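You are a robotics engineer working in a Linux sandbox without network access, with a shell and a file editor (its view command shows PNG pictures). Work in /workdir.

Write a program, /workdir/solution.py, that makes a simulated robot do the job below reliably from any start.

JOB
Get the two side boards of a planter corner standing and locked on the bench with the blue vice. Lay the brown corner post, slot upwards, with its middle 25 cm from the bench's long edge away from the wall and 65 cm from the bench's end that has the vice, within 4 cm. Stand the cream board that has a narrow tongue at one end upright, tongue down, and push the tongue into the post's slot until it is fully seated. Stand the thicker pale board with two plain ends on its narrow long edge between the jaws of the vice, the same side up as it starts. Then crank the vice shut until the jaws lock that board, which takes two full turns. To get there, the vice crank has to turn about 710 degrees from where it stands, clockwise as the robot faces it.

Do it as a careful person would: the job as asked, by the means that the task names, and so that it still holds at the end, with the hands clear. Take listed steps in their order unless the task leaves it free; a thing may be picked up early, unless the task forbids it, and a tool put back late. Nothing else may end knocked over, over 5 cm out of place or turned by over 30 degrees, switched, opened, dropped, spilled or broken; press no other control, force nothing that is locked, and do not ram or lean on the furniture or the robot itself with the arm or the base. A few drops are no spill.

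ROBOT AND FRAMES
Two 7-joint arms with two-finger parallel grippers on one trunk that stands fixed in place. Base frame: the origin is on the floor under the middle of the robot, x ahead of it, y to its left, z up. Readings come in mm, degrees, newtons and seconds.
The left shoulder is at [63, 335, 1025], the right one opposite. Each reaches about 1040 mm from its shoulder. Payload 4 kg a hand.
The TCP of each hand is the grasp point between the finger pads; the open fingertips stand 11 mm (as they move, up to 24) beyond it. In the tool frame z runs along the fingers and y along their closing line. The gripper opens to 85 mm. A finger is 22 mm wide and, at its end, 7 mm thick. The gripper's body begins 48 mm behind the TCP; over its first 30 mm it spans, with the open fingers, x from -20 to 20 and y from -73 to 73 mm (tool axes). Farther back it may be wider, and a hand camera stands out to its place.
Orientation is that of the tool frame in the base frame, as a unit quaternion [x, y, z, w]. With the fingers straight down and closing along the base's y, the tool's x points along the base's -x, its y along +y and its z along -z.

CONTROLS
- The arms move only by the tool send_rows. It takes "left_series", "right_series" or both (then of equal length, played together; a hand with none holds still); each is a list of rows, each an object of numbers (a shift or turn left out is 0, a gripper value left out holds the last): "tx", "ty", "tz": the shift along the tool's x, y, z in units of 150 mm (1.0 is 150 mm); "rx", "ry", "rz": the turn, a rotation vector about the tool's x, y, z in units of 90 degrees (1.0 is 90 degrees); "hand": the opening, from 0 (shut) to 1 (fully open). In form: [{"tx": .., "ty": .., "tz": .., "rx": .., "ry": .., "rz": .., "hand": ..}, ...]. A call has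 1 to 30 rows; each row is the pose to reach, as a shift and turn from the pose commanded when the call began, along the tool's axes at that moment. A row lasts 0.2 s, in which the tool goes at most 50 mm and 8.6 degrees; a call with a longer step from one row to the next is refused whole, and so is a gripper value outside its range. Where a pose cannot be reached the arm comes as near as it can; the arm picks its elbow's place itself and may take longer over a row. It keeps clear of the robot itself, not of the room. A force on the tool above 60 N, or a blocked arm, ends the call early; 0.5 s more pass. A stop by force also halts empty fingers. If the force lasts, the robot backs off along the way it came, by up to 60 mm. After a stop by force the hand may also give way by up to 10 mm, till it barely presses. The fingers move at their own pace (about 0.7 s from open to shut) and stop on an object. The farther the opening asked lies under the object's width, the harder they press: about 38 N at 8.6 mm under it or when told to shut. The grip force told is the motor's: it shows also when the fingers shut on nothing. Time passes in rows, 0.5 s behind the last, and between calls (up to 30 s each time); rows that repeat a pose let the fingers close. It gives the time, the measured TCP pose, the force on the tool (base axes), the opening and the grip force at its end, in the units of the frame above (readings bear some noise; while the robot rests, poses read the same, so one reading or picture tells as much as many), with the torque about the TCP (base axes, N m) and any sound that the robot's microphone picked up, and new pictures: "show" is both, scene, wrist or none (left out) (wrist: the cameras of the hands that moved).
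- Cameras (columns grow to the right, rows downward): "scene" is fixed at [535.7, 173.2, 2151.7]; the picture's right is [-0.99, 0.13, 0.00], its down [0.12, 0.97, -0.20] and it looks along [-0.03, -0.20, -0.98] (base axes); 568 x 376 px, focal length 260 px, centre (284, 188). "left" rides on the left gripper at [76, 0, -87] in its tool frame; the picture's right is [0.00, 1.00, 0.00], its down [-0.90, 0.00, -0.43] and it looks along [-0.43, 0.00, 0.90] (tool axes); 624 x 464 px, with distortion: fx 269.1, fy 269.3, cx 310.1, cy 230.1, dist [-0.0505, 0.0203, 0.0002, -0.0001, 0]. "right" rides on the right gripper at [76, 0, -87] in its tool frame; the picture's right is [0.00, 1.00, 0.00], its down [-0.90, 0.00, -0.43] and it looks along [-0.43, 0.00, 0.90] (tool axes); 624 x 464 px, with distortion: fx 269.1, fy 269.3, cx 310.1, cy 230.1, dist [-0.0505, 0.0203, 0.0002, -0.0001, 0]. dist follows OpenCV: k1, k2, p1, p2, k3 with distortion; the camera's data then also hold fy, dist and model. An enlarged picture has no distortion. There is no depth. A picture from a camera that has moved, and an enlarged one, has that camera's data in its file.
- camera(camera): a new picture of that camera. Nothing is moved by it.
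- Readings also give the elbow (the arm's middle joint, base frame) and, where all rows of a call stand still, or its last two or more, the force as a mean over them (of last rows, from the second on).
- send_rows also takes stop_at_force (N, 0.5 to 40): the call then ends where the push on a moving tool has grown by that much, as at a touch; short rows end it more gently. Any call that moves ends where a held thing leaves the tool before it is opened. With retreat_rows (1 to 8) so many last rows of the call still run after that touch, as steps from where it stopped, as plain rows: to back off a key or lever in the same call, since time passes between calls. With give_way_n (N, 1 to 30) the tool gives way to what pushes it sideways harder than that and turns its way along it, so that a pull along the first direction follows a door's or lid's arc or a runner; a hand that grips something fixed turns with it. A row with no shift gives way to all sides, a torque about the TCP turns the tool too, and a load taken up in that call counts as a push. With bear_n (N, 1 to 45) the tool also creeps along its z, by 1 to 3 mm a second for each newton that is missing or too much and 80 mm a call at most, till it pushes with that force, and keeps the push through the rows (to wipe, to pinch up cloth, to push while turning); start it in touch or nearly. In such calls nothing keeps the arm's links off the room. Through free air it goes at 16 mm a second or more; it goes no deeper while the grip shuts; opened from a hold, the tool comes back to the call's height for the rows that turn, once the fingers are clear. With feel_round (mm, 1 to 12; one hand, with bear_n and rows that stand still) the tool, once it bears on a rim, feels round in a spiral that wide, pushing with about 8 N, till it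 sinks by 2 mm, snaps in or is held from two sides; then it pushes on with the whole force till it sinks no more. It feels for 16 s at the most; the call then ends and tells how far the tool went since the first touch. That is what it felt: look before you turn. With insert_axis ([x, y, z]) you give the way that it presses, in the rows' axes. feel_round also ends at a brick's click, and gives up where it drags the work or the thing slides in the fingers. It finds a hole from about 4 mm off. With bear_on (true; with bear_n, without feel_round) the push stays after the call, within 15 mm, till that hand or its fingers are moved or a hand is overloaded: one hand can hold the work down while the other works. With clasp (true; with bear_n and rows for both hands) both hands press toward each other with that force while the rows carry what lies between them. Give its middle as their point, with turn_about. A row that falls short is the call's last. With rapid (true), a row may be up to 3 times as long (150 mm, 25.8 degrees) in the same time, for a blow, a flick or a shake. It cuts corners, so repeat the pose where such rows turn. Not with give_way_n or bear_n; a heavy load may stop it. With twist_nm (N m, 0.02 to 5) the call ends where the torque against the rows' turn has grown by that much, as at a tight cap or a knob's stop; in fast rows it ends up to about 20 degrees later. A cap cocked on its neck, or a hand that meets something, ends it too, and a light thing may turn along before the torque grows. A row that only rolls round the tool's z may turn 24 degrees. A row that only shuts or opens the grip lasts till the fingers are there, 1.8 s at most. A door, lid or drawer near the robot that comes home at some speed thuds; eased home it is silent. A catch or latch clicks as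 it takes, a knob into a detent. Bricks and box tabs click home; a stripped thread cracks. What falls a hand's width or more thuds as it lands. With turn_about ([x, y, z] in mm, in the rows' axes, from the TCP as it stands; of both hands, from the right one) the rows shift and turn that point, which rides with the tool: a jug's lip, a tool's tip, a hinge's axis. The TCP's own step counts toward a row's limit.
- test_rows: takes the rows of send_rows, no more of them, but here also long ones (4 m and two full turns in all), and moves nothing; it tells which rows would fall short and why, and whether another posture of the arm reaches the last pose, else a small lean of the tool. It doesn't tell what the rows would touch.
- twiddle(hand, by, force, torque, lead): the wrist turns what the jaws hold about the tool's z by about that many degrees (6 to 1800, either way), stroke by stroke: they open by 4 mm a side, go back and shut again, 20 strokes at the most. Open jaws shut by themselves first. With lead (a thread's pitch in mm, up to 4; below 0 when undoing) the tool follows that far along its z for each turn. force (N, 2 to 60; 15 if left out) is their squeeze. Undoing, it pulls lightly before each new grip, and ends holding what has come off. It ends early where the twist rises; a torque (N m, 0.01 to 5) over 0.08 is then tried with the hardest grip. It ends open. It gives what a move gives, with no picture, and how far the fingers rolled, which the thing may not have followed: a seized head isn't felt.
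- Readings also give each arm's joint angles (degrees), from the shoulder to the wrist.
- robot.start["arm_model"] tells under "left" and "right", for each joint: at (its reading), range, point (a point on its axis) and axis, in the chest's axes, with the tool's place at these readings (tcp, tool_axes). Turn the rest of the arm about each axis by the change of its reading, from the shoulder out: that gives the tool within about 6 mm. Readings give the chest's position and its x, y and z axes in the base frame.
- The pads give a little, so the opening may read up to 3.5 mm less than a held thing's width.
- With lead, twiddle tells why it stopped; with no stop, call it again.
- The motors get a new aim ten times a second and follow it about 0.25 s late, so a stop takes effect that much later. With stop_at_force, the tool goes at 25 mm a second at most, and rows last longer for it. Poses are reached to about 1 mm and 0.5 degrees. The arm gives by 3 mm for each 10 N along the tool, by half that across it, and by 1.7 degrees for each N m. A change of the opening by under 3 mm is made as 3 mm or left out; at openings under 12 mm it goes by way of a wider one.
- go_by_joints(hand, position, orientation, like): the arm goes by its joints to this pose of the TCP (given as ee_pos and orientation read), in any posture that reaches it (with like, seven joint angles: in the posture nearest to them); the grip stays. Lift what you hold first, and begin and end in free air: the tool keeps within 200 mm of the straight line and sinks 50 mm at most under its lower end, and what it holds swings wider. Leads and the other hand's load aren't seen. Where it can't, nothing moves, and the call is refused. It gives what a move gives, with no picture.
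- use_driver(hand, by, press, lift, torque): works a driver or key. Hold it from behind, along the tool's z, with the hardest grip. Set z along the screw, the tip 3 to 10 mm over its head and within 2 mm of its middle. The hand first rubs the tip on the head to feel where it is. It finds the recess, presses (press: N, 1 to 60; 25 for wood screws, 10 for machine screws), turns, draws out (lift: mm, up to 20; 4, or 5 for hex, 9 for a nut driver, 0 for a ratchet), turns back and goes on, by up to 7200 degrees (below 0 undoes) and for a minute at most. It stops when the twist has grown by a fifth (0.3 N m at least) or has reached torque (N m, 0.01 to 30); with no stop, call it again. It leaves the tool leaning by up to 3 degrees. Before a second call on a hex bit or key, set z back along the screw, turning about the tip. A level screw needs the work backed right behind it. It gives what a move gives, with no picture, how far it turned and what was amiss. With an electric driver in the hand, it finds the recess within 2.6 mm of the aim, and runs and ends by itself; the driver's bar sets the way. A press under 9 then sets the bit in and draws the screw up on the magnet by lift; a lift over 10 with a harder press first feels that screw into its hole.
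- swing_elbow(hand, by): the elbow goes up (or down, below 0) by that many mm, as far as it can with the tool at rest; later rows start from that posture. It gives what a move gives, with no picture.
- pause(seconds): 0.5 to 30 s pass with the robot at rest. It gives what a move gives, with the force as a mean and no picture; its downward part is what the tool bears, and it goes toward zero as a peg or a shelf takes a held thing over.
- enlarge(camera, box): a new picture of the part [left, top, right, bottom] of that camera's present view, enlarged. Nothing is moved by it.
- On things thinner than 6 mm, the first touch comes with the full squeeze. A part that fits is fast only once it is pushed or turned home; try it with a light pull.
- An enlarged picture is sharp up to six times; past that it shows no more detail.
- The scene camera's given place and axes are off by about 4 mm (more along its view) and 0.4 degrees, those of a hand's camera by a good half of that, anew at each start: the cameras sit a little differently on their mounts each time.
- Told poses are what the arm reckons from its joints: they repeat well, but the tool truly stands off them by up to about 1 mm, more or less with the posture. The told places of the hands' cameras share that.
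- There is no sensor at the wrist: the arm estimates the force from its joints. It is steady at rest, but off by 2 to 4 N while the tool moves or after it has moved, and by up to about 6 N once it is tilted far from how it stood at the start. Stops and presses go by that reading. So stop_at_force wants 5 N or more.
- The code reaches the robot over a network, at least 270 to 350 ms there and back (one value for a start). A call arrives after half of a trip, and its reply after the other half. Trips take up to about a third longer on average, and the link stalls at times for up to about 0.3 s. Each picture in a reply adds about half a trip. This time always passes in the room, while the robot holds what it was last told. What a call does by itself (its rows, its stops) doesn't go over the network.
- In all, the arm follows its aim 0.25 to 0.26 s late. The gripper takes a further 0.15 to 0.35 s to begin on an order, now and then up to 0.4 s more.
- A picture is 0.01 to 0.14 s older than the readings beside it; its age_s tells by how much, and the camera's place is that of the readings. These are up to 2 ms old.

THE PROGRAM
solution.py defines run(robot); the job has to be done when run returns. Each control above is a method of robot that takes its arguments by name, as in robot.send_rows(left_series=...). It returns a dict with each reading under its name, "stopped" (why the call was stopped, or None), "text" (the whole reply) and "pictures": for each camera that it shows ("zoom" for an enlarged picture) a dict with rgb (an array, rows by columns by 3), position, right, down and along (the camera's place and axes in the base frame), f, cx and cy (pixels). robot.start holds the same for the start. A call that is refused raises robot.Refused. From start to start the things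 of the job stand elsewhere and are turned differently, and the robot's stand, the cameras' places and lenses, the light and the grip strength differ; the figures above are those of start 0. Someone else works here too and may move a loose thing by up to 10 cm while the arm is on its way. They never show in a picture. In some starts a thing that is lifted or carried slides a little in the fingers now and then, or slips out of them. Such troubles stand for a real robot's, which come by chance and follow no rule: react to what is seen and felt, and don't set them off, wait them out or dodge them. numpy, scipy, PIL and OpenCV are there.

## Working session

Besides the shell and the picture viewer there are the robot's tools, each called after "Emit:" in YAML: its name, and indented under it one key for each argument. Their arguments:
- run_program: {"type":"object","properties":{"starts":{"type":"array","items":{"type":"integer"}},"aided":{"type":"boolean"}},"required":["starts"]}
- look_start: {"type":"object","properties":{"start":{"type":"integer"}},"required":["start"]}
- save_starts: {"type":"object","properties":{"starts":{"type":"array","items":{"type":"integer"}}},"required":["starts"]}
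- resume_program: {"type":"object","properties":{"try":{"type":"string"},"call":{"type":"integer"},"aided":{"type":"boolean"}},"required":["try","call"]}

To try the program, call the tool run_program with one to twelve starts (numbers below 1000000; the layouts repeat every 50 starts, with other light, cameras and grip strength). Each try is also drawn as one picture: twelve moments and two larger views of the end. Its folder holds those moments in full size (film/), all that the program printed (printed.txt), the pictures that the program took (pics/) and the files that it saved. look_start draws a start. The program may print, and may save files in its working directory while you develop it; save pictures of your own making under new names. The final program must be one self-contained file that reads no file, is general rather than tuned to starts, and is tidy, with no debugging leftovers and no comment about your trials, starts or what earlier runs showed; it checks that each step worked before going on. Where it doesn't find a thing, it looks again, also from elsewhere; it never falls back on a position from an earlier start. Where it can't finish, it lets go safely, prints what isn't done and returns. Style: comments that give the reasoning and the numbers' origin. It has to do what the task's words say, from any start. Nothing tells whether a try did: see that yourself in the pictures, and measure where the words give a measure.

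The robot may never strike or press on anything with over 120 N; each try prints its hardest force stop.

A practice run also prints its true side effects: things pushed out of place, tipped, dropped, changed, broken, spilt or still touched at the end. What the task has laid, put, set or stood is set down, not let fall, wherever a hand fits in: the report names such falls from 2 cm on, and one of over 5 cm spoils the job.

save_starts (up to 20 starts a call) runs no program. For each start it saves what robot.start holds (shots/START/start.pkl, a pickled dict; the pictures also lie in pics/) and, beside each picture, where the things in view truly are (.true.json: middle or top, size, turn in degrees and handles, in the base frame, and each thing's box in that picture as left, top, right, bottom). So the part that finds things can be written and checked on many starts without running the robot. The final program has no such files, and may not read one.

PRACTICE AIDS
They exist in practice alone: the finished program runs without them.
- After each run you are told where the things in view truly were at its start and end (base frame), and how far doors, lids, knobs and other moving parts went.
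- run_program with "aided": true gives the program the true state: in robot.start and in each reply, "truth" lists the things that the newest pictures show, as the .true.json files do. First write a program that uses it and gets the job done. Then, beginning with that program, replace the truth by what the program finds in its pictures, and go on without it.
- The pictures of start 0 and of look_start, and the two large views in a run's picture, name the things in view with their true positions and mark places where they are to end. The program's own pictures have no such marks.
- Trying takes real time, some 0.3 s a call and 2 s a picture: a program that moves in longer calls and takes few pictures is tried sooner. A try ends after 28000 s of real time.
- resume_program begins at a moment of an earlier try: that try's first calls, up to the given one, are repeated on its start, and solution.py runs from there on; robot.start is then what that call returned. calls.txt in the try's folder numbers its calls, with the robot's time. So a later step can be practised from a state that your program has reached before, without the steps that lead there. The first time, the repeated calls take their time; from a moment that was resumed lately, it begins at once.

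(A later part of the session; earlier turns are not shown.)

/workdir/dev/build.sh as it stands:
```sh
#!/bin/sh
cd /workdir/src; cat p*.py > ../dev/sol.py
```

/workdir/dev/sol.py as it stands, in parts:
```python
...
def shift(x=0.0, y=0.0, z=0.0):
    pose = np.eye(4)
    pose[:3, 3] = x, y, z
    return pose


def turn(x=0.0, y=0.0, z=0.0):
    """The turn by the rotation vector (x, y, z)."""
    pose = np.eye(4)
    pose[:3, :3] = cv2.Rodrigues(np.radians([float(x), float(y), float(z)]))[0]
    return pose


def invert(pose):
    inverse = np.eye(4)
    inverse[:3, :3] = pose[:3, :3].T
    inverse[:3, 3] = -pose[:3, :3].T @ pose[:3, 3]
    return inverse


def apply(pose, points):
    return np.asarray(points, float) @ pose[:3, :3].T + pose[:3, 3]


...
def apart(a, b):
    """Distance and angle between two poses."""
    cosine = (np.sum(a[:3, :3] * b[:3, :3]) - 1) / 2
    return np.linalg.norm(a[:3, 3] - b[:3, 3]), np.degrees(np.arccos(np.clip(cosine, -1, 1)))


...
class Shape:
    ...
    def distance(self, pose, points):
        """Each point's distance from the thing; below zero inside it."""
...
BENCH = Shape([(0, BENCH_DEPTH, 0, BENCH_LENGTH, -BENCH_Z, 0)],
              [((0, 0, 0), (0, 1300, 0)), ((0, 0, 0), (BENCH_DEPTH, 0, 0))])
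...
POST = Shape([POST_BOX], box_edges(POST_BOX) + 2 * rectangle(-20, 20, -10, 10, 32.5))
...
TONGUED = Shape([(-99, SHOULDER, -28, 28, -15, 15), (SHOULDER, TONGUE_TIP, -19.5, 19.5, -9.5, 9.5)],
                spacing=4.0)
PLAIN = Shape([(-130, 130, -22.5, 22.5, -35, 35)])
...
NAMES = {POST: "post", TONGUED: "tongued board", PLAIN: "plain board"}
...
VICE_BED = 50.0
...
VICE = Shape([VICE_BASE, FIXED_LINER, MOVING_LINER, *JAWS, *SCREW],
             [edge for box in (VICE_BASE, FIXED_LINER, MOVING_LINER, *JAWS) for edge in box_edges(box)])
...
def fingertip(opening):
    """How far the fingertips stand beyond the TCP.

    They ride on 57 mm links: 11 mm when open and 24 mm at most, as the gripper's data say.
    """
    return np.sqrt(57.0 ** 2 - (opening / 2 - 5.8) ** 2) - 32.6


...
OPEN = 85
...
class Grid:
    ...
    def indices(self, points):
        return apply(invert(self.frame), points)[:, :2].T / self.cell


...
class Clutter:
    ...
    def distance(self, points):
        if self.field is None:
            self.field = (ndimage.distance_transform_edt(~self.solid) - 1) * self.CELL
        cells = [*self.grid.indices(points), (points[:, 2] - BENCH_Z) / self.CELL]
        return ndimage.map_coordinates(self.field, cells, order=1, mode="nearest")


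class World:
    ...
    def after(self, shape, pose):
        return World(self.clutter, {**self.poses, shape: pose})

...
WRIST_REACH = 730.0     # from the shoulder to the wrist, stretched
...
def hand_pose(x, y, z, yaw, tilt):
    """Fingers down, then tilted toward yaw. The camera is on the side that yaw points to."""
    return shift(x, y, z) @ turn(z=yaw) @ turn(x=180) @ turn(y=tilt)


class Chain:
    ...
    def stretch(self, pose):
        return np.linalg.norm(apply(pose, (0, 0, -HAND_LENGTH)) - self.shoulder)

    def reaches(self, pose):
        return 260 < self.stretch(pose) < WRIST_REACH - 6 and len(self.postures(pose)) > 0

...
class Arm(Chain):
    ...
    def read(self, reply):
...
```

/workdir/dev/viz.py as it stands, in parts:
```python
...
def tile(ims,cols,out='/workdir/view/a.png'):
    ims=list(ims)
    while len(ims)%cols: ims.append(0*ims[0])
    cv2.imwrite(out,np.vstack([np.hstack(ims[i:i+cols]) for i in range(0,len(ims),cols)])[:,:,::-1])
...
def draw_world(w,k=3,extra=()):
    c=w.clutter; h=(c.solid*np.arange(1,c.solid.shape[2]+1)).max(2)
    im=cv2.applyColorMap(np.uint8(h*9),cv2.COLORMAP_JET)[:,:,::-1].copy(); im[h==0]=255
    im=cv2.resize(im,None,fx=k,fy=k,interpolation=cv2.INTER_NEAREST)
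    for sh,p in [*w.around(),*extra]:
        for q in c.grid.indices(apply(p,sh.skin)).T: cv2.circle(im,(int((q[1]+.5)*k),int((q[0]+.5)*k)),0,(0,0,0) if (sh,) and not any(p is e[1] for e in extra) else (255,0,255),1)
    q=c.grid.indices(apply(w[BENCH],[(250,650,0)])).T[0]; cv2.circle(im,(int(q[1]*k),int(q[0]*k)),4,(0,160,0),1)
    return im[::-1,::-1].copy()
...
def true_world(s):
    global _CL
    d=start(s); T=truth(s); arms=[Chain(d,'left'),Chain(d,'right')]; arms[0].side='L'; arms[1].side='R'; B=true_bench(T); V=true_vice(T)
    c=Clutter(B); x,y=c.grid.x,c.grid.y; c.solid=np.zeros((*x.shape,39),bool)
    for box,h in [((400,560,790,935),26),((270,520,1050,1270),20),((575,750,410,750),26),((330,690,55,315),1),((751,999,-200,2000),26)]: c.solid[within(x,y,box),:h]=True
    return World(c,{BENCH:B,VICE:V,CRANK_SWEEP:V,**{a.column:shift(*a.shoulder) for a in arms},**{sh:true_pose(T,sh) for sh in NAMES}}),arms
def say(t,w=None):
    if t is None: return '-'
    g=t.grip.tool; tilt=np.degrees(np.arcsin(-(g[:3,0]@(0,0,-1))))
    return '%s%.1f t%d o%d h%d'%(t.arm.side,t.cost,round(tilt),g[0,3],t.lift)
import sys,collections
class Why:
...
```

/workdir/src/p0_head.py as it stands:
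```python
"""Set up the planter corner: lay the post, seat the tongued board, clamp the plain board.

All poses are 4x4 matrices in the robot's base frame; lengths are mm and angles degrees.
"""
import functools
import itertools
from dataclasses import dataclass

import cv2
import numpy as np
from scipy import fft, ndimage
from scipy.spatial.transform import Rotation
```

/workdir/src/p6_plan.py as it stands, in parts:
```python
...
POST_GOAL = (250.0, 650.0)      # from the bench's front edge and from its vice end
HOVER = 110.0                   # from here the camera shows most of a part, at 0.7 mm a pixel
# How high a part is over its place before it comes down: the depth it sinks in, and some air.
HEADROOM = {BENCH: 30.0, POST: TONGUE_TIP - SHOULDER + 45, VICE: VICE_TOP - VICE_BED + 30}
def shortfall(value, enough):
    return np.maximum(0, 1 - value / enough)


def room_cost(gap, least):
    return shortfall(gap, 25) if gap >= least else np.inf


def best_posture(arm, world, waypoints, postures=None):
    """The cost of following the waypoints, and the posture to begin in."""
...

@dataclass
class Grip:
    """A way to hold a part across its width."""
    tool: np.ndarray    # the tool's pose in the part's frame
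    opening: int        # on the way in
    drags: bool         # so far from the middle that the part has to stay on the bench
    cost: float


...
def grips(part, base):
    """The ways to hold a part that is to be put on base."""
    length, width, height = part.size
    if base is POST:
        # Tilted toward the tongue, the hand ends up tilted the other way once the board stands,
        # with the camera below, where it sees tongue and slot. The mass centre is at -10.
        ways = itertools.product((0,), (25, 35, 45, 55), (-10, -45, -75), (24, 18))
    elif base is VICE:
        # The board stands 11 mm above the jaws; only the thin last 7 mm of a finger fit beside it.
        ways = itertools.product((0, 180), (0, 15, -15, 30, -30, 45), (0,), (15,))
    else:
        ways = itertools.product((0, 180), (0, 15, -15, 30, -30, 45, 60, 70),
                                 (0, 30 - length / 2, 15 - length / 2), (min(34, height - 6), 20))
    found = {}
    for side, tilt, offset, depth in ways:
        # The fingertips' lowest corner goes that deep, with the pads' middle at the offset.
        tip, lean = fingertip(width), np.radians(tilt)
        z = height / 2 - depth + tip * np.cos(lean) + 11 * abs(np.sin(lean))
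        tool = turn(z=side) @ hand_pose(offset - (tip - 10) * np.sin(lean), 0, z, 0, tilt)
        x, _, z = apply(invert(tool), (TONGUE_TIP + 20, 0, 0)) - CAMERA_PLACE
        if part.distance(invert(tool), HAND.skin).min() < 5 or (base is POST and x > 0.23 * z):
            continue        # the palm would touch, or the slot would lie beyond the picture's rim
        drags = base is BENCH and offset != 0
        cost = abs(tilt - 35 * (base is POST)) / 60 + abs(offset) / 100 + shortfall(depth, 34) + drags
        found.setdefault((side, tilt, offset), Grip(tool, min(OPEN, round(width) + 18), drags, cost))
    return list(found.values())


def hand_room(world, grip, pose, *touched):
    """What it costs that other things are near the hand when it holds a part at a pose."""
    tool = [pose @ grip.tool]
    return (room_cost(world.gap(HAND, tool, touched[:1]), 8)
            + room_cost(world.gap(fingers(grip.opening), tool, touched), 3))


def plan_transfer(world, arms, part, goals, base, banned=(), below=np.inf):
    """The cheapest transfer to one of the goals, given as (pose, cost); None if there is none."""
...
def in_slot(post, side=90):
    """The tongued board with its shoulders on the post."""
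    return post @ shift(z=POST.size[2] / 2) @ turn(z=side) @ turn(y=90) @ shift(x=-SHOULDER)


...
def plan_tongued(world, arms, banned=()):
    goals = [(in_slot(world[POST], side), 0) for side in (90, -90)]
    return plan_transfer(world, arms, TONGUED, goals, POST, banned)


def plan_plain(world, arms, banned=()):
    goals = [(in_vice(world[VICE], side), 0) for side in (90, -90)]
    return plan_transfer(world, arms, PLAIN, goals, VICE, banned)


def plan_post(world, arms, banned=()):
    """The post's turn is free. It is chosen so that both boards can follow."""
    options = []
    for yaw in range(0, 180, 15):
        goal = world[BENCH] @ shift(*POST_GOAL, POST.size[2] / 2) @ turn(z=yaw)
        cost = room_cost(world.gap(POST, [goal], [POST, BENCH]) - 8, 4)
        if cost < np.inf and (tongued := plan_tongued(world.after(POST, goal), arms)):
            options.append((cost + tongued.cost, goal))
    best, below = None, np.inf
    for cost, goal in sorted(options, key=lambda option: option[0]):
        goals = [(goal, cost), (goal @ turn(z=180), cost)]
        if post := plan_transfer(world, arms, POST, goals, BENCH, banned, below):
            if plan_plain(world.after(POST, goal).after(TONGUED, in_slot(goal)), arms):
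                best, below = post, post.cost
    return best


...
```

```bash
cd /workdir
python3 - <<'E'
p='src/p6_plan.py'; s=open(p).read()
s=s.replace('''    opening: int        # on the way in
''','''    width: float        # between the pads when they touch
''').replace('''    drags: bool         # so far from the middle that the part has to stay on the bench
    cost: float
''','''    drags: bool         # too poor a hold to lift the part, which has to stay on the bench
    cost: float

    @property
    def opening(self):
        return min(OPEN, round(self.width) + 18)
''')
s=s.replace("Grip(tool, min(OPEN, round(width) + 18), drags, cost))\n    return list(found.values())\n",'''Grip(tool, width, drags, cost))
    return [*found.values(), *(leaning_grips(part) if (part, base) == (PLAIN, BENCH) else ())]


def leaning_grips(part):
    """For a board that lies crosswise and too far off, the hand leans over it from the side.

    The far pad lies on the far top edge and the near fingertip on the near face.
    """
    length, width, height = part.size
    for side, lean, tilt, offset in itertools.product((0, 180), (15, -15, 25, -25, 35, -35), (0, 25),
                                                      (0, 30 - length / 2)):
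        sine, cosine = np.sin(np.radians(abs(lean))), np.cos(np.radians(lean))
        past_edge = 12
        span = width * cosine + (width * sine + past_edge) * sine / cosine
        edge = turn(z=side) @ shift(offset, np.sign(lean) * width / 2, height / 2) @ turn(x=lean)
        tool = (edge @ shift(0, -np.sign(lean) * span / 2, -past_edge) @ hand_pose(0, 0, 0, 0, tilt)
                @ shift(z=-fingertip(span)))
        yield Grip(tool, span, True, 2.5 + abs(lean) / 15 + tilt / 60 + abs(offset) / 200)
''')
a=s.index('def plan_post('); b=s.index('@dataclass\nclass Cranking')
s=s[:a]+'''def slot_cost(world, arms):
    """How well any arm could work at the slot, whatever way the tongued board came there."""
    costs = []
    for arm, side, grip in itertools.product(arms, (90, -90), grips(TONGUED, POST)[:6:3]):
        release = in_slot(world[POST], side) @ grip.tool
        if arm.reaches(release):
            route = [shift(z=HEADROOM[POST]) @ release, release, release @ shift(z=-HOVER)]
            costs.append(best_posture(arm, world, route)[0])
    return min(costs, default=np.inf)


def plan_post(world, arms, banned=()):
    """The post's turn is free. It is chosen so that the boards can follow, if possible at once."""
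    options = []
    for yaw in range(0, 180, 15):
        goal = world[BENCH] @ shift(*POST_GOAL, POST.size[2] / 2) @ turn(z=yaw)
        laid = world.after(POST, goal)
        cost = room_cost(world.gap(POST, [goal], [POST, BENCH]) - 8, 4)
        if cost < np.inf:
            options.append((cost, slot_cost(laid, arms), laid))
    best, below = None, np.inf
    for cost, at_slot, laid in sorted(options, key=lambda option: option[0] + option[1]):
        goals = [(laid[POST] @ turn(z=side), cost) for side in (0, 180)]
        if post := plan_transfer(world, arms, POST, goals, BENCH, banned, below - at_slot - 0.5):
            tongued = plan_tongued(laid, arms)
            post.cost += tongued.cost if tongued else at_slot + DETOUR
            if post.cost < below and not plan_plain(laid.after(TONGUED, in_slot(laid[POST])), arms):
                post.cost += DETOUR
            if post.cost < below:
                best, below = post, post.cost
    return best


def plan_aside(world, arms, part, next_plan, banned=()):
    """Bring a part to a free place, off the post's goal, from which next_plan(world) succeeds.

    Failing that, to any free place clearly nearer to the robot.
    """
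    bench, start = world[BENCH], world[part]
    centre = apply(bench, [(*POST_GOAL, 30)])
    holds = [(arm, grip) for arm, grip in itertools.product(arms, grips(part, BENCH))
             if arm.reaches(start @ grip.tool) and hand_room(world, grip, start, part, BENCH) < np.inf]
    if not holds:
        return None
    lifts = any(not grip.drags for _, grip in holds)

    def awkwardness(pose):
        """How far beyond easy reach a part lies; a hand can tilt along it, so that way is cheap."""
        shoulders = np.abs(apply(invert(pose), [arm.shoulder for arm in arms]))
        return max(0, np.hypot(np.maximum(shoulders[:, 0] - 130, 0), shoulders[:, 1]).min() - 600) / 80

    goals = []
    step = 45 if lifts else 25
    for i, j, yaw in itertools.product(range(-9, 10), range(-9, 10), range(-180, 180, 20)):
        goal = shift(i * step, j * step) @ start @ turn(z=yaw)
        cost = np.hypot(i, j) * step / 400 + abs(yaw) / 300
        if (abs(yaw) <= 90 or part is TONGUED) and cost > 0.1:
            goals.append((goal, cost + awkwardness(goal)))
    ends = np.outer((-0.5, 0.5), (part.size[0], 0, 0))
    fallback, tries = None, 0
    queue = [(cost, k, 0) for k, (_, cost) in enumerate(goals)]
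    heapq.heapify(queue)
    while queue and tries < 40:
        cost, k, judged = heapq.heappop(queue)
        goal = goals[k][0]
        if not judged:
            if apply(invert(bench) @ goal, ends)[:, 0].min() > 25:
                # The post, 155 mm to its corners, should be free to lie any way round.
                cost += 0 if part is POST else 6 * shortfall(part.distance(goal, centre)[0], 185)
                gap = world.gap(part, [goal], [part, BENCH])
                if gap > 20:
                    heapq.heappush(queue, (cost + 2 * shortfall(gap, 55), k, 1))
            continue
        if not any(arm.stretch(goal @ grip.tool) < WRIST_REACH - 6 for arm, grip in holds):
            continue
        tries += 1
        useful = next_plan(world.after(part, goal))
        if useful or (not fallback and awkwardness(goal) < awkwardness(start) - 0.5):
            ways = [(goal @ turn(z=side), cost) for side in ((0,) if part is TONGUED else (0, 180))]
            plan = plan_transfer(world, arms, part, ways, BENCH, banned)
            if plan and useful:
                return plan
            fallback = fallback or plan
    return fallback


def post_is_laid(world):
    """The job allows 40 mm; the bench's edges are known to within 10."""
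    return np.hypot(*(invert(world[BENCH]) @ world[POST])[:2, 3] - POST_GOAL) < 25


def tongue_is_seated(world):
    return any(np.less(apart(world[TONGUED], in_slot(world[POST], side)), (5, 5)).all() for side in (90, -90))


def plain_is_in_vice(world):
    across, along, up = (invert(world[VICE]) @ world[PLAIN])[:3, 3] - (0, 0, VICE_BED + PLAIN.size[2] / 2)
    return abs(across) < 15 and abs(along) < 40 and abs(up) < 5


def plan_next(world, arms, banned=()):
    """The next transfer in the job's order, or one that makes way for it; None if there is none."""
    def aside(part, next_plan):
        return plan_aside(world, arms, part, next_plan, banned)

    def tongued(state):
        return plan_tongued(state, arms, banned)

    def plain(state):
        return plan_plain(state, arms, banned)

    def plain_later(state):
        return plain(state.after(TONGUED, in_slot(state[POST])))

    def plain_alone(state):
        return plain(state.after(POST, shift(z=-1000)))

    if not post_is_laid(world):
        # A board far off has to be dragged nearer, which is easiest before the post lies there.
        if not plain_alone(world) and (plan := aside(PLAIN, plain_alone)):
            return plan
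        if plan := plan_post(world, arms, banned):
            return plan
        centre = apply(world[BENCH], [(*POST_GOAL, 30)])
        for part, next_plan in ((PLAIN, plain_alone), (TONGUED, bool)):
            in_the_way = (part.distance(world[part], centre)[0] < 170
                          or part.distance(world[part], apply(world[POST], POST.skin)).min() < 45)
            if in_the_way and (plan := aside(part, next_plan)):
                return plan
        return aside(POST, lambda state: plan_post(state, arms, banned))
    if not tongue_is_seated(world):
        if not plain_is_in_vice(world) and not plain_later(world) and (plan := aside(PLAIN, plain_later)):
            return plan
        return tongued(world) or aside(TONGUED, tongued) or plan_post(world, arms, banned)
    return plain(world) or aside(PLAIN, plain)


'''+s[b:]
s=s.replace('''# How high a part is over''','''DETOUR = 4.0                    # the cost of having to shift a part before it can be taken
# How high a part is over''')
open(p,'w').write(s)
p='src/p0_head.py'; s=open(p).read(); s=s.replace("import itertools","import heapq\nimport itertools"); open(p,'w').write(s)
E
sh dev/build.sh; cd dev; python3 - <<'E'
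s=open('viz.py').read()
a=s.index('def say('); b=s.index('import sys,collections')
s=s[:a]+'''def say(t,w=None):
    if t is None: return '-'
    g=t.grip.tool; tilt=np.degrees(np.arctan2(g[0,2],-g[2,2])); lean=np.degrees(np.arcsin(g[2,1]))
    return '%s%s%s%.1f t%d%s%s h%d'%(NAMES[t.part][:2],{BENCH:'b',POST:'S',VICE:'V'}[t.base],t.arm.side[0].upper(),t.cost,round(tilt),' l%d'%round(lean) if abs(lean)>1 else '',' drag' if t.grip.drags else '',t.lift)
'''+s[b:]
open('viz.py','w').write(s)
E
cat > t10.py <<'E'
from viz import *
import sys
for s in eval(sys.argv[1]):
    w,arms=true_world(s); t0=time.time(); out='%2d '%s
    for k in range(9):
        if post_is_laid(w) and tongue_is_seated(w) and plain_is_in_vice(w): break
        p=plan_next(w,arms); out+=' | '+say(p)
        if p is None: break
        w=w.after(p.part,p.goal)
    print(out,'%.0fs'%(time.time()-t0),flush=True)
E
cat > par.sh <<'E'
export OMP_NUM_THREADS=1 OPENBLAS_NUM_THREADS=1
python3 $1 "list($2)[0::2]" > /tmp/a.txt 2>&1 &  python3 $1 "list($2)[1::2]" > /tmp/b.txt 2>&1; wait; cat /tmp/a.txt /tmp/b.txt | sort -n -s -k1,1
E
sh par.sh t10.py 'range(40)'
```

```text
 0  | pobL4.6 t-15 h30 | tobL0.5 t0 h30 | toSL1.6 t35 h30 | plVR1.8 t-30 h135 5s
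 1  | plbL3.2 t-30 drag h0 | pobL1.8 t0 h30 | toSL1.3 t35 h95 | plVL1.8 t0 h95 11s
 2  | plbR8.9 t30 l35 drag h0 | pobL4.7 t15 h30 | tobL3.0 t45 h30 | toSL1.5 t35 h135 | plVR2.1 t45 h135 8s
 3  | plbL3.8 t-45 h95 | pobL4.9 t30 h30 | pobL4.7 t30 h30 | pobL4.7 t30 h30 | pobL4.7 t30 h30 | pobL4.7 t30 h30 | pobL4.7 t30 h30 | pobL4.7 t30 h30 | pobL4.7 t30 h30 35s
 4  | pobL6.6 t0 h30 | plbL4.1 t-45 h95 | toSL1.4 t35 h95 | plVR1.6 t-15 h135 6s
 5  | pobR4.9 t-30 h95 | tobL0.7 t0 h30 | toSL1.1 t25 h30 | plVR3.3 t-45 h260 5s
 6  | plbR7.4 t30 l35 drag h0 | pobR1.5 t-15 h30 | toSL1.0 t35 h30 | plVR1.7 t15 h135 11s
 7  | plbR2.0 t45 h30 | pobL1.5 t-15 h30 | toSL0.7 t35 h30 | plVR2.0 t30 h135 15s
 8  | pobL4.6 t0 h30 | tobL1.3 t0 h30 | toSL0.7 t35 h30 | plVR1.6 t15 h95 3s
 9  | plbL1.2 t0 h30 | pobL1.5 t0 h30 | toSL1.1 t35 h135 | plVL1.4 t0 h135 8s
10  | - 99s
11  | plbR1.6 t30 h30 | pobL1.8 t15 h30 | toSL1.1 t35 h30 | plVR1.7 t15 h135 13s
12  | plbL9.0 t0 l-35 drag h0 | pobL1.7 t-15 h30 | toSL1.3 t25 h30 | plVR1.6 t-15 h135 8s
13  | pobL1.4 t0 h30 | toSL1.3 t35 h60 | plVL1.6 t15 h95 9s
14  | plbR5.5 t-26 l-15 drag h0 | pobR4.3 t0 h30 | tobL1.9 t0 h260 | toSL2.4 t45 h135 | plVR1.6 t-15 h95 14s
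15  | plbL2.5 t-30 h260 | pobL8.8 t-15 h30 | plbL0.8 t0 h30 | pobL4.4 t-15 h30 | pobL4.4 t-15 h30 | pobL4.4 t-15 h30 | pobL4.4 t-15 h30 | pobL4.4 t-15 h30 | pobL4.4 t-15 h30 75s
16  | plbL8.1 t-27 l25 drag h0 | plbL2.5 t-15 h60 | pobL5.7 t45 drag h0 | toSL1.1 t25 h30 | plVR1.5 t-30 h95 15s
17  | plbR9.7 t-30 l35 drag h0 | tobL0.8 t0 h30 | pobL1.7 t15 h30 | toSL1.1 t35 h30 | plVR1.9 t-30 h135 20s
18  | pobL4.5 t0 h30 | tobL0.5 t0 h30 | toSL1.1 t35 h30 | plVL1.4 t0 h95 5s
19  | pobL4.8 t15 h30 | pobL4.7 t30 h30 | pobL4.7 t30 h30 | pobL4.7 t30 h30 | pobL4.7 t30 h30 | pobL4.7 t30 h30 | pobL4.7 t30 h30 | pobL4.7 t30 h30 | pobL4.7 t30 h30 17s
20  | pobL4.8 t0 h30 | pobL4.2 t0 h30 | pobL4.2 t0 h30 | pobL4.2 t0 h30 | pobL4.2 t0 h30 | pobL4.2 t0 h30 | pobL4.2 t0 h30 | pobL4.2 t0 h30 | pobL4.2 t0 h30 93s
21  | plbL4.9 t0 l15 drag h0 | pobL2.0 t0 h30 | toSL1.8 t25 h30 | plVL1.5 t0 h135 7s
22  | pobL4.8 t30 h30 | tobL1.2 t0 h30 | toSL1.5 t25 h30 | plVR2.6 t-30 h135 8s
23  | plbL10.6 t-30 l-35 drag h0 | pobL4.8 t-15 h95 | pobL4.4 t-15 h30 | pobL4.4 t-15 h30 | pobL4.4 t-15 h30 | pobL4.4 t-15 h30 | pobL4.4 t-15 h30 | pobL4.4 t-15 h30 | pobL4.4 t-15 h30 52s
24  | plbL2.7 t0 drag h0 | pobL4.3 t0 h30 | tobL0.5 t0 h30 | toSL2.9 t25 h30 | plVL0.9 t0 h95 8s
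25  | pobL5.9 t0 h30 | tobL0.9 t0 h30 | toSL3.7 t45 h60 | plVL2.7 t15 h260 9s
26  | pobL1.5 t0 h30 | toSL1.2 t35 h30 | plVL1.3 t0 h95 5s
27  | plbR1.2 t30 h30 | pobL5.3 t-15 h30 | tobL2.8 t0 drag h0 | toSL1.4 t35 h135 | plVR1.7 t15 h135 8s
28  | plbL9.4 t-30 l-35 drag h0 | pobL3.8 t-30 h30 | toSL2.4 t25 h135 | plVR3.9 t-45 h260 5s
29  | pobL5.9 t15 h30 | toSL1.1 t35 h30 | - 25s
30  | plbL2.7 t0 drag h0 | pobL4.3 t0 h30 | tobL0.6 t0 h30 | toSL2.2 t25 h30 | plVL1.7 t0 h95 5s
31  | plbL11.8 t-26 l-15 drag h0 | tobL1.3 t0 h30 | plbL8.8 t0 l-25 drag h0 | pobL7.5 t-15 h30 | plbL2.9 t-30 h95 | toSL2.6 t25 h135 | plVR1.6 t-15 h135 37s
32  | plbL2.1 t30 h60 | pobL4.8 t-15 h95 | tobL0.7 t0 h30 | toSL0.7 t35 h30 | plVR1.5 t15 h135 10s
33  | plbL1.9 t30 h30 | pobL2.2 t-30 h30 | toSL1.4 t35 h135 | plVR3.0 t45 h185 6s
34  | pobL1.7 t-15 h30 | toSL1.2 t35 h95 | plVR3.5 t45 h95 9s
35  | pobL4.8 t0 h30 | toSL3.2 t25 h30 | plVR2.8 t45 h135 2s
36  | plbL1.9 t30 h30 | pobL4.7 t15 h30 | tobL4.8 t-15 drag h0 | toSL2.0 t45 h30 | plVR1.8 t15 h135 14s
37  | plbL8.7 t30 l35 drag h0 | pobL5.1 t30 h30 | tobL5.0 t-30 drag h0 | pobL4.7 t30 h30 | pobL4.7 t30 h30 | pobL4.7 t30 h30 | pobL4.7 t30 h30 | pobL4.7 t30 h30 | pobL4.7 t30 h30 33s
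38  | plbL2.6 t-15 h95 | pobL4.4 t0 h30 | tobL1.6 t0 h95 | toSL3.0 t25 h135 | plVL1.5 t-15 h135 7s
39  | pobL4.9 t0 h30 | tobL1.2 t0 h30 | toSL3.0 t25 h135 | plVL2.1 t-15 h260 15s
```

```bash
cd /workdir; python3 - <<'E'
p='src/p6_plan.py'; s=open(p).read()
s=s.replace('''        if not any(arm.stretch(goal @ grip.tool) < WRIST_REACH - 6 for arm, grip in holds):
            continue
        tries += 1
''','''        if (any(np.less(apart(goal, other), (2.5 * step, 15)).all() for other in tried)
                or all(arm.stretch(goal @ grip.tool) > WRIST_REACH - 6 for arm, grip in holds)):
            continue
        tried.append(goal)
''').replace("fallback, tries = None, 0","fallback, tried = None, []").replace("while queue and tries < 40:","while queue and len(tried) < 60:")
open(p,'w').write(s)
E
sh dev/build.sh; cd dev; sh par.sh t10.py '[3,15,19,20,23,37]'; python3 - <<'E'
from viz import *
ims=[]
for s in (10,29,31,37):
    w,arms=true_world(s); im=np.pad(draw_world(w,4),((0,200),(0,0),(0,0)),constant_values=230)
    for a in arms:
        q=w.clutter.grid.indices([a.shoulder]).T[0]; cv2.circle(im,(int(680-q[1]*4),int(400-q[0]*4)),8,(255,0,0),-1)
    ims.append(im)
tile(ims,2)
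E
```

```text
 3  | plbL3.8 t-45 h95 | pobL4.9 t30 h30 | pobL4.7 t30 h30 | pobL4.7 t30 h30 | pobL4.7 t30 h30 | pobL4.7 t30 h30 | pobL4.7 t30 h30 | pobL4.7 t30 h30 | pobL4.7 t30 h30 55s
15  | plbL2.5 t-30 h260 | pobL8.8 t-15 h30 | plbL0.8 t0 h30 | pobL4.4 t-15 h30 | pobL4.4 t-15 h30 | pobL4.4 t-15 h30 | pobL4.4 t-15 h30 | pobL4.4 t-15 h30 | pobL4.4 t-15 h30 71s
19  | pobL4.8 t15 h30 | pobL4.7 t30 h30 | pobL4.7 t30 h30 | pobL4.7 t30 h30 | pobL4.7 t30 h30 | pobL4.7 t30 h30 | pobL4.7 t30 h30 | pobL4.7 t30 h30 | pobL4.7 t30 h30 31s
20  | pobL4.8 t0 h30 | tobL2.0 t0 h260 | toSL3.3 t25 h135 | plVL1.6 t0 h135 11s
23  | plbL11.4 t-30 l-35 drag h0 | pobL4.7 t-15 h30 | tobL1.5 t0 h30 | toSL1.2 t35 h135 | plVL2.9 t-45 h260 8s
37  | plbL8.7 t30 l35 drag h0 | pobL5.1 t30 h30 | tobL5.0 t-30 drag h0 | tobL2.1 t0 h30 | toSL1.5 t35 h135 | plVR2.3 t45 h135 21s
```

View /workdir/view/a.png

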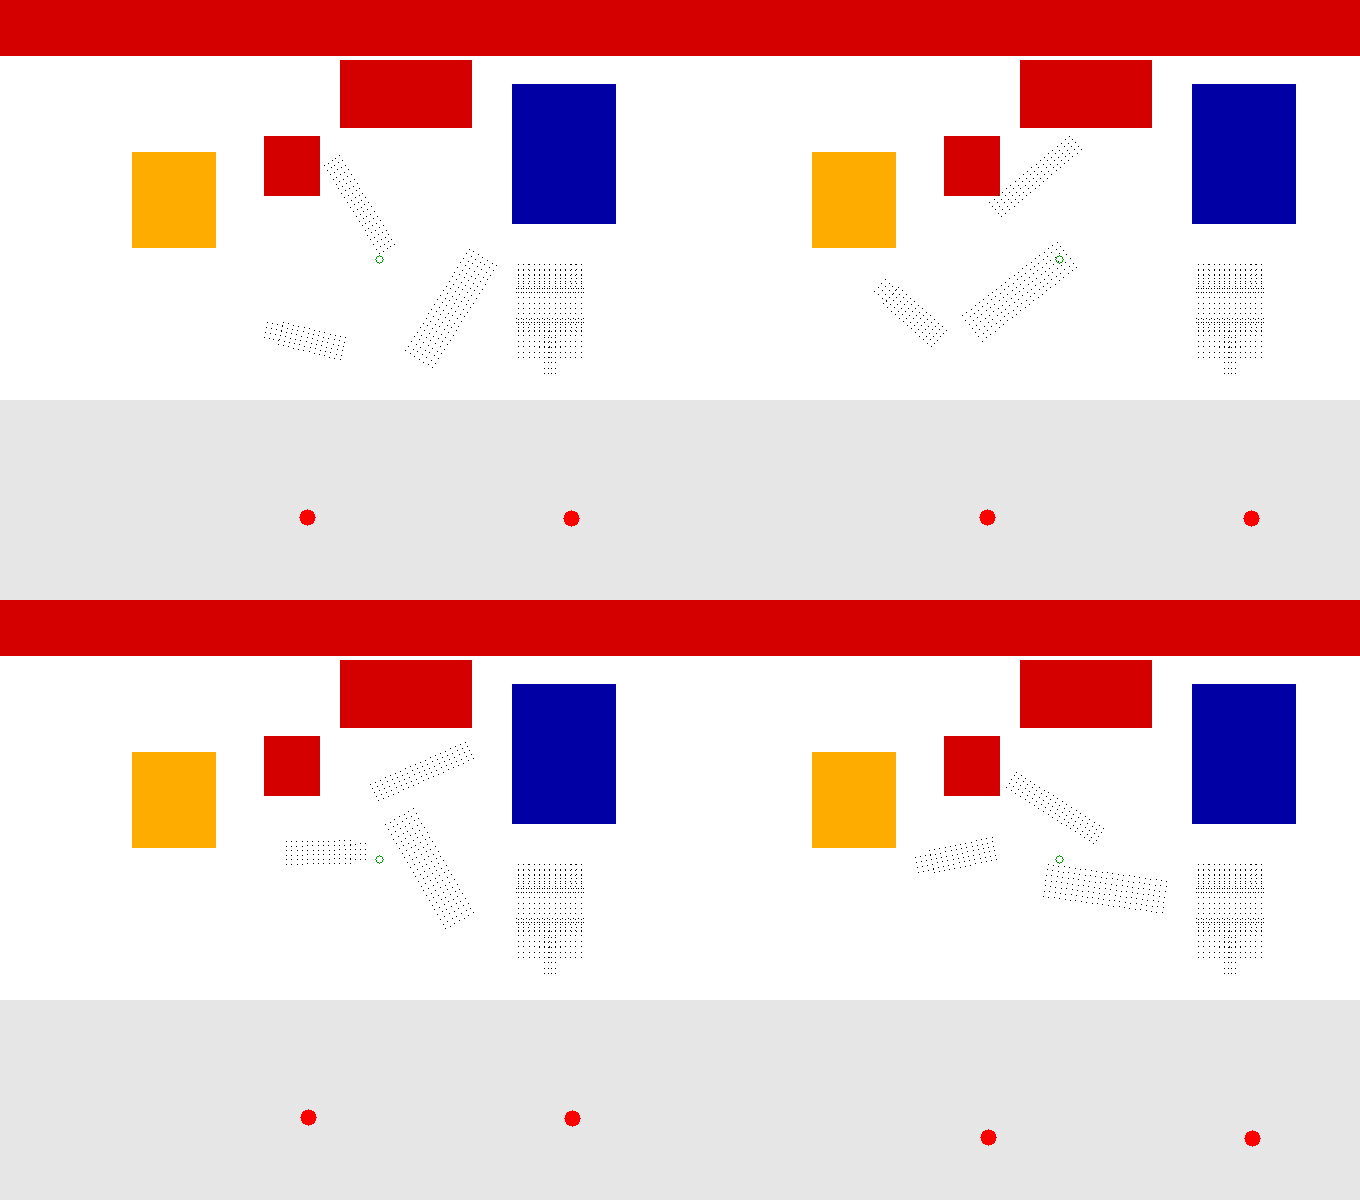

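```bash
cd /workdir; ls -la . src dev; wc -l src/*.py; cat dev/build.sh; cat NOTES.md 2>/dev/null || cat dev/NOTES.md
```

```text
.:
total 84
drwxr-xr-x  9 agent agent  4096 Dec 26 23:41 .
drwxr-xr-x 22 root  root   4096 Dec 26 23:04 ..
-rw-r--r--  1 agent agent   621 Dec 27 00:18 NOTES.md
drwxr-xr-x  2 agent agent  4096 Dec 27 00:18 dev
drwxr-xr-x  2 agent agent  4096 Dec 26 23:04 pics
drwxr-xr-x 16 agent agent  4096 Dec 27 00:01 runs
drwxr-xr-x 42 agent agent  4096 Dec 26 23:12 shots
-rw-r--r--  1 agent agent 42023 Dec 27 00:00 solution.py
drwxr-xr-x  2 agent agent  4096 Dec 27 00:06 src
drwxr-xr-x  3 agent agent  4096 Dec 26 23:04 start0
drwxr-xr-x  2 agent agent  4096 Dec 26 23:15 view

dev:
total 216
drwxr-xr-x 2 agent agent  4096 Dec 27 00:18 .
drwxr-xr-x 9 agent agent  4096 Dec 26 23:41 ..
-rwxr-xr-x 1 agent agent    53 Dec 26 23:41 build.sh
-rw-r--r-- 1 agent agent  1814 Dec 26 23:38 c1.py
-rw-r--r-- 1 agent agent   793 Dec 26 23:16 camchk.py
-rw-r--r-- 1 agent agent   883 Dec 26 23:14 e1.py
-rw-r--r-- 1 agent agent   871 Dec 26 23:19 e2.py
-rw-r--r-- 1 agent agent  1153 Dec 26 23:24 e3.py
-rw-r--r-- 1 agent agent   668 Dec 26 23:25 e4.py
-rw-r--r-- 1 agent agent   303 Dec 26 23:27 e5.py
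-rw-r--r-- 1 agent agent   810 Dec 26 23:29 e6.py
-rw-r--r-- 1 agent agent  1221 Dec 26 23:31 e7.py
-rw-r--r-- 1 agent agent  1290 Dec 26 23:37 k1.py
-rw-r--r-- 1 agent agent  1468 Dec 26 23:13 lay.py
-rw-r--r-- 1 agent agent  1094 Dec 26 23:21 m1.py
-rw-r--r-- 1 agent agent   573 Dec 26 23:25 m2.py
-rw-r--r-- 1 agent agent   912 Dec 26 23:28 m3.py
-rw-r--r-- 1 agent agent  2030 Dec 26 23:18 ortho.py
-rw-r--r-- 1 agent agent  1210 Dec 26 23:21 ov.py
-rw-r--r-- 1 agent agent   195 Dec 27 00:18 par.sh
-rw-r--r-- 1 agent agent   580 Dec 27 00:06 r1.py
-rw-r--r-- 1 agent agent   845 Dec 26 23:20 sheet.py
-rw-r--r-- 1 agent agent 61389 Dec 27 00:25 sol.py
-rw-r--r-- 1 agent agent   501 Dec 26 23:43 t1.py
-rw-r--r-- 1 agent agent   376 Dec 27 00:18 t10.py
-rw-r--r-- 1 agent agent   386 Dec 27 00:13 t11.py
-rw-r--r-- 1 agent agent   641 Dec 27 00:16 t12.py
-rw-r--r-- 1 agent agent   498 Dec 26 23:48 t2.py
-rw-r--r-- 1 agent agent   508 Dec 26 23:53 t3.py
-rw-r--r-- 1 agent agent  1170 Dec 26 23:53 t4.py
-rw-r--r-- 1 agent agent   979 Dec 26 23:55 t5.py
-rw-r--r-- 1 agent agent   559 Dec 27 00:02 t6.py
-rw-r--r-- 1 agent agent   965 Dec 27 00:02 t7.py
-rw-r--r-- 1 agent agent   687 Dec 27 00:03 t8.py
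-rw-r--r-- 1 agent agent  1431 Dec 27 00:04 t9.py
-rw-r--r-- 1 agent agent   576 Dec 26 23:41 t_vice.py
-rw-r--r-- 1 agent agent  4890 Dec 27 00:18 viz.py
-rw-r--r-- 1 agent agent  4692 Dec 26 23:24 xlib.py

src:
total 88
drwxr-xr-x 2 agent agent  4096 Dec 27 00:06 .
drwxr-xr-x 9 agent agent  4096 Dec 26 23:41 ..
-rw-r--r-- 1 agent agent   374 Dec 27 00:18 p0_head.py
-rw-r--r-- 1 agent agent  4952 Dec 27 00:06 p1_geom.py
-rw-r--r-- 1 agent agent  3994 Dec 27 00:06 p2_things.py
-rw-r--r-- 1 agent agent 13404 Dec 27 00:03 p3_vision.py
-rw-r--r-- 1 agent agent  4202 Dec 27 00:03 p4_world.py
-rw-r--r-- 1 agent agent 11150 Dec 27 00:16 p5_arm.py
-rw-r--r-- 1 agent agent 18135 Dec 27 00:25 p6_plan.py
-rw-r--r-- 1 agent agent  5178 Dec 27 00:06 p7_survey.py
   14 src/p0_head.py
  133 src/p1_geom.py
   80 src/p2_things.py
  267 src/p3_vision.py
   85 src/p4_world.py
  223 src/p5_arm.py
  378 src/p6_plan.py
  118 src/p7_survey.py
 1298 total
#!/bin/sh
cd /workdir/src; cat p*.py > ../dev/sol.py
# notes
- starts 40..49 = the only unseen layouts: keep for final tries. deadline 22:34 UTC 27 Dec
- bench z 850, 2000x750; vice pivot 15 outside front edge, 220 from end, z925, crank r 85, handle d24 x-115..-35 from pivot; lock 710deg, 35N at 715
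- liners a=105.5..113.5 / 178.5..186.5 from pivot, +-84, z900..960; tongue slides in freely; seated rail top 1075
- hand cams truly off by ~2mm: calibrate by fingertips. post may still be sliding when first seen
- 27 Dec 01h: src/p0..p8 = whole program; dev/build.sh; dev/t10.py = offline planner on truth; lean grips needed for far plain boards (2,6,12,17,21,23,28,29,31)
```

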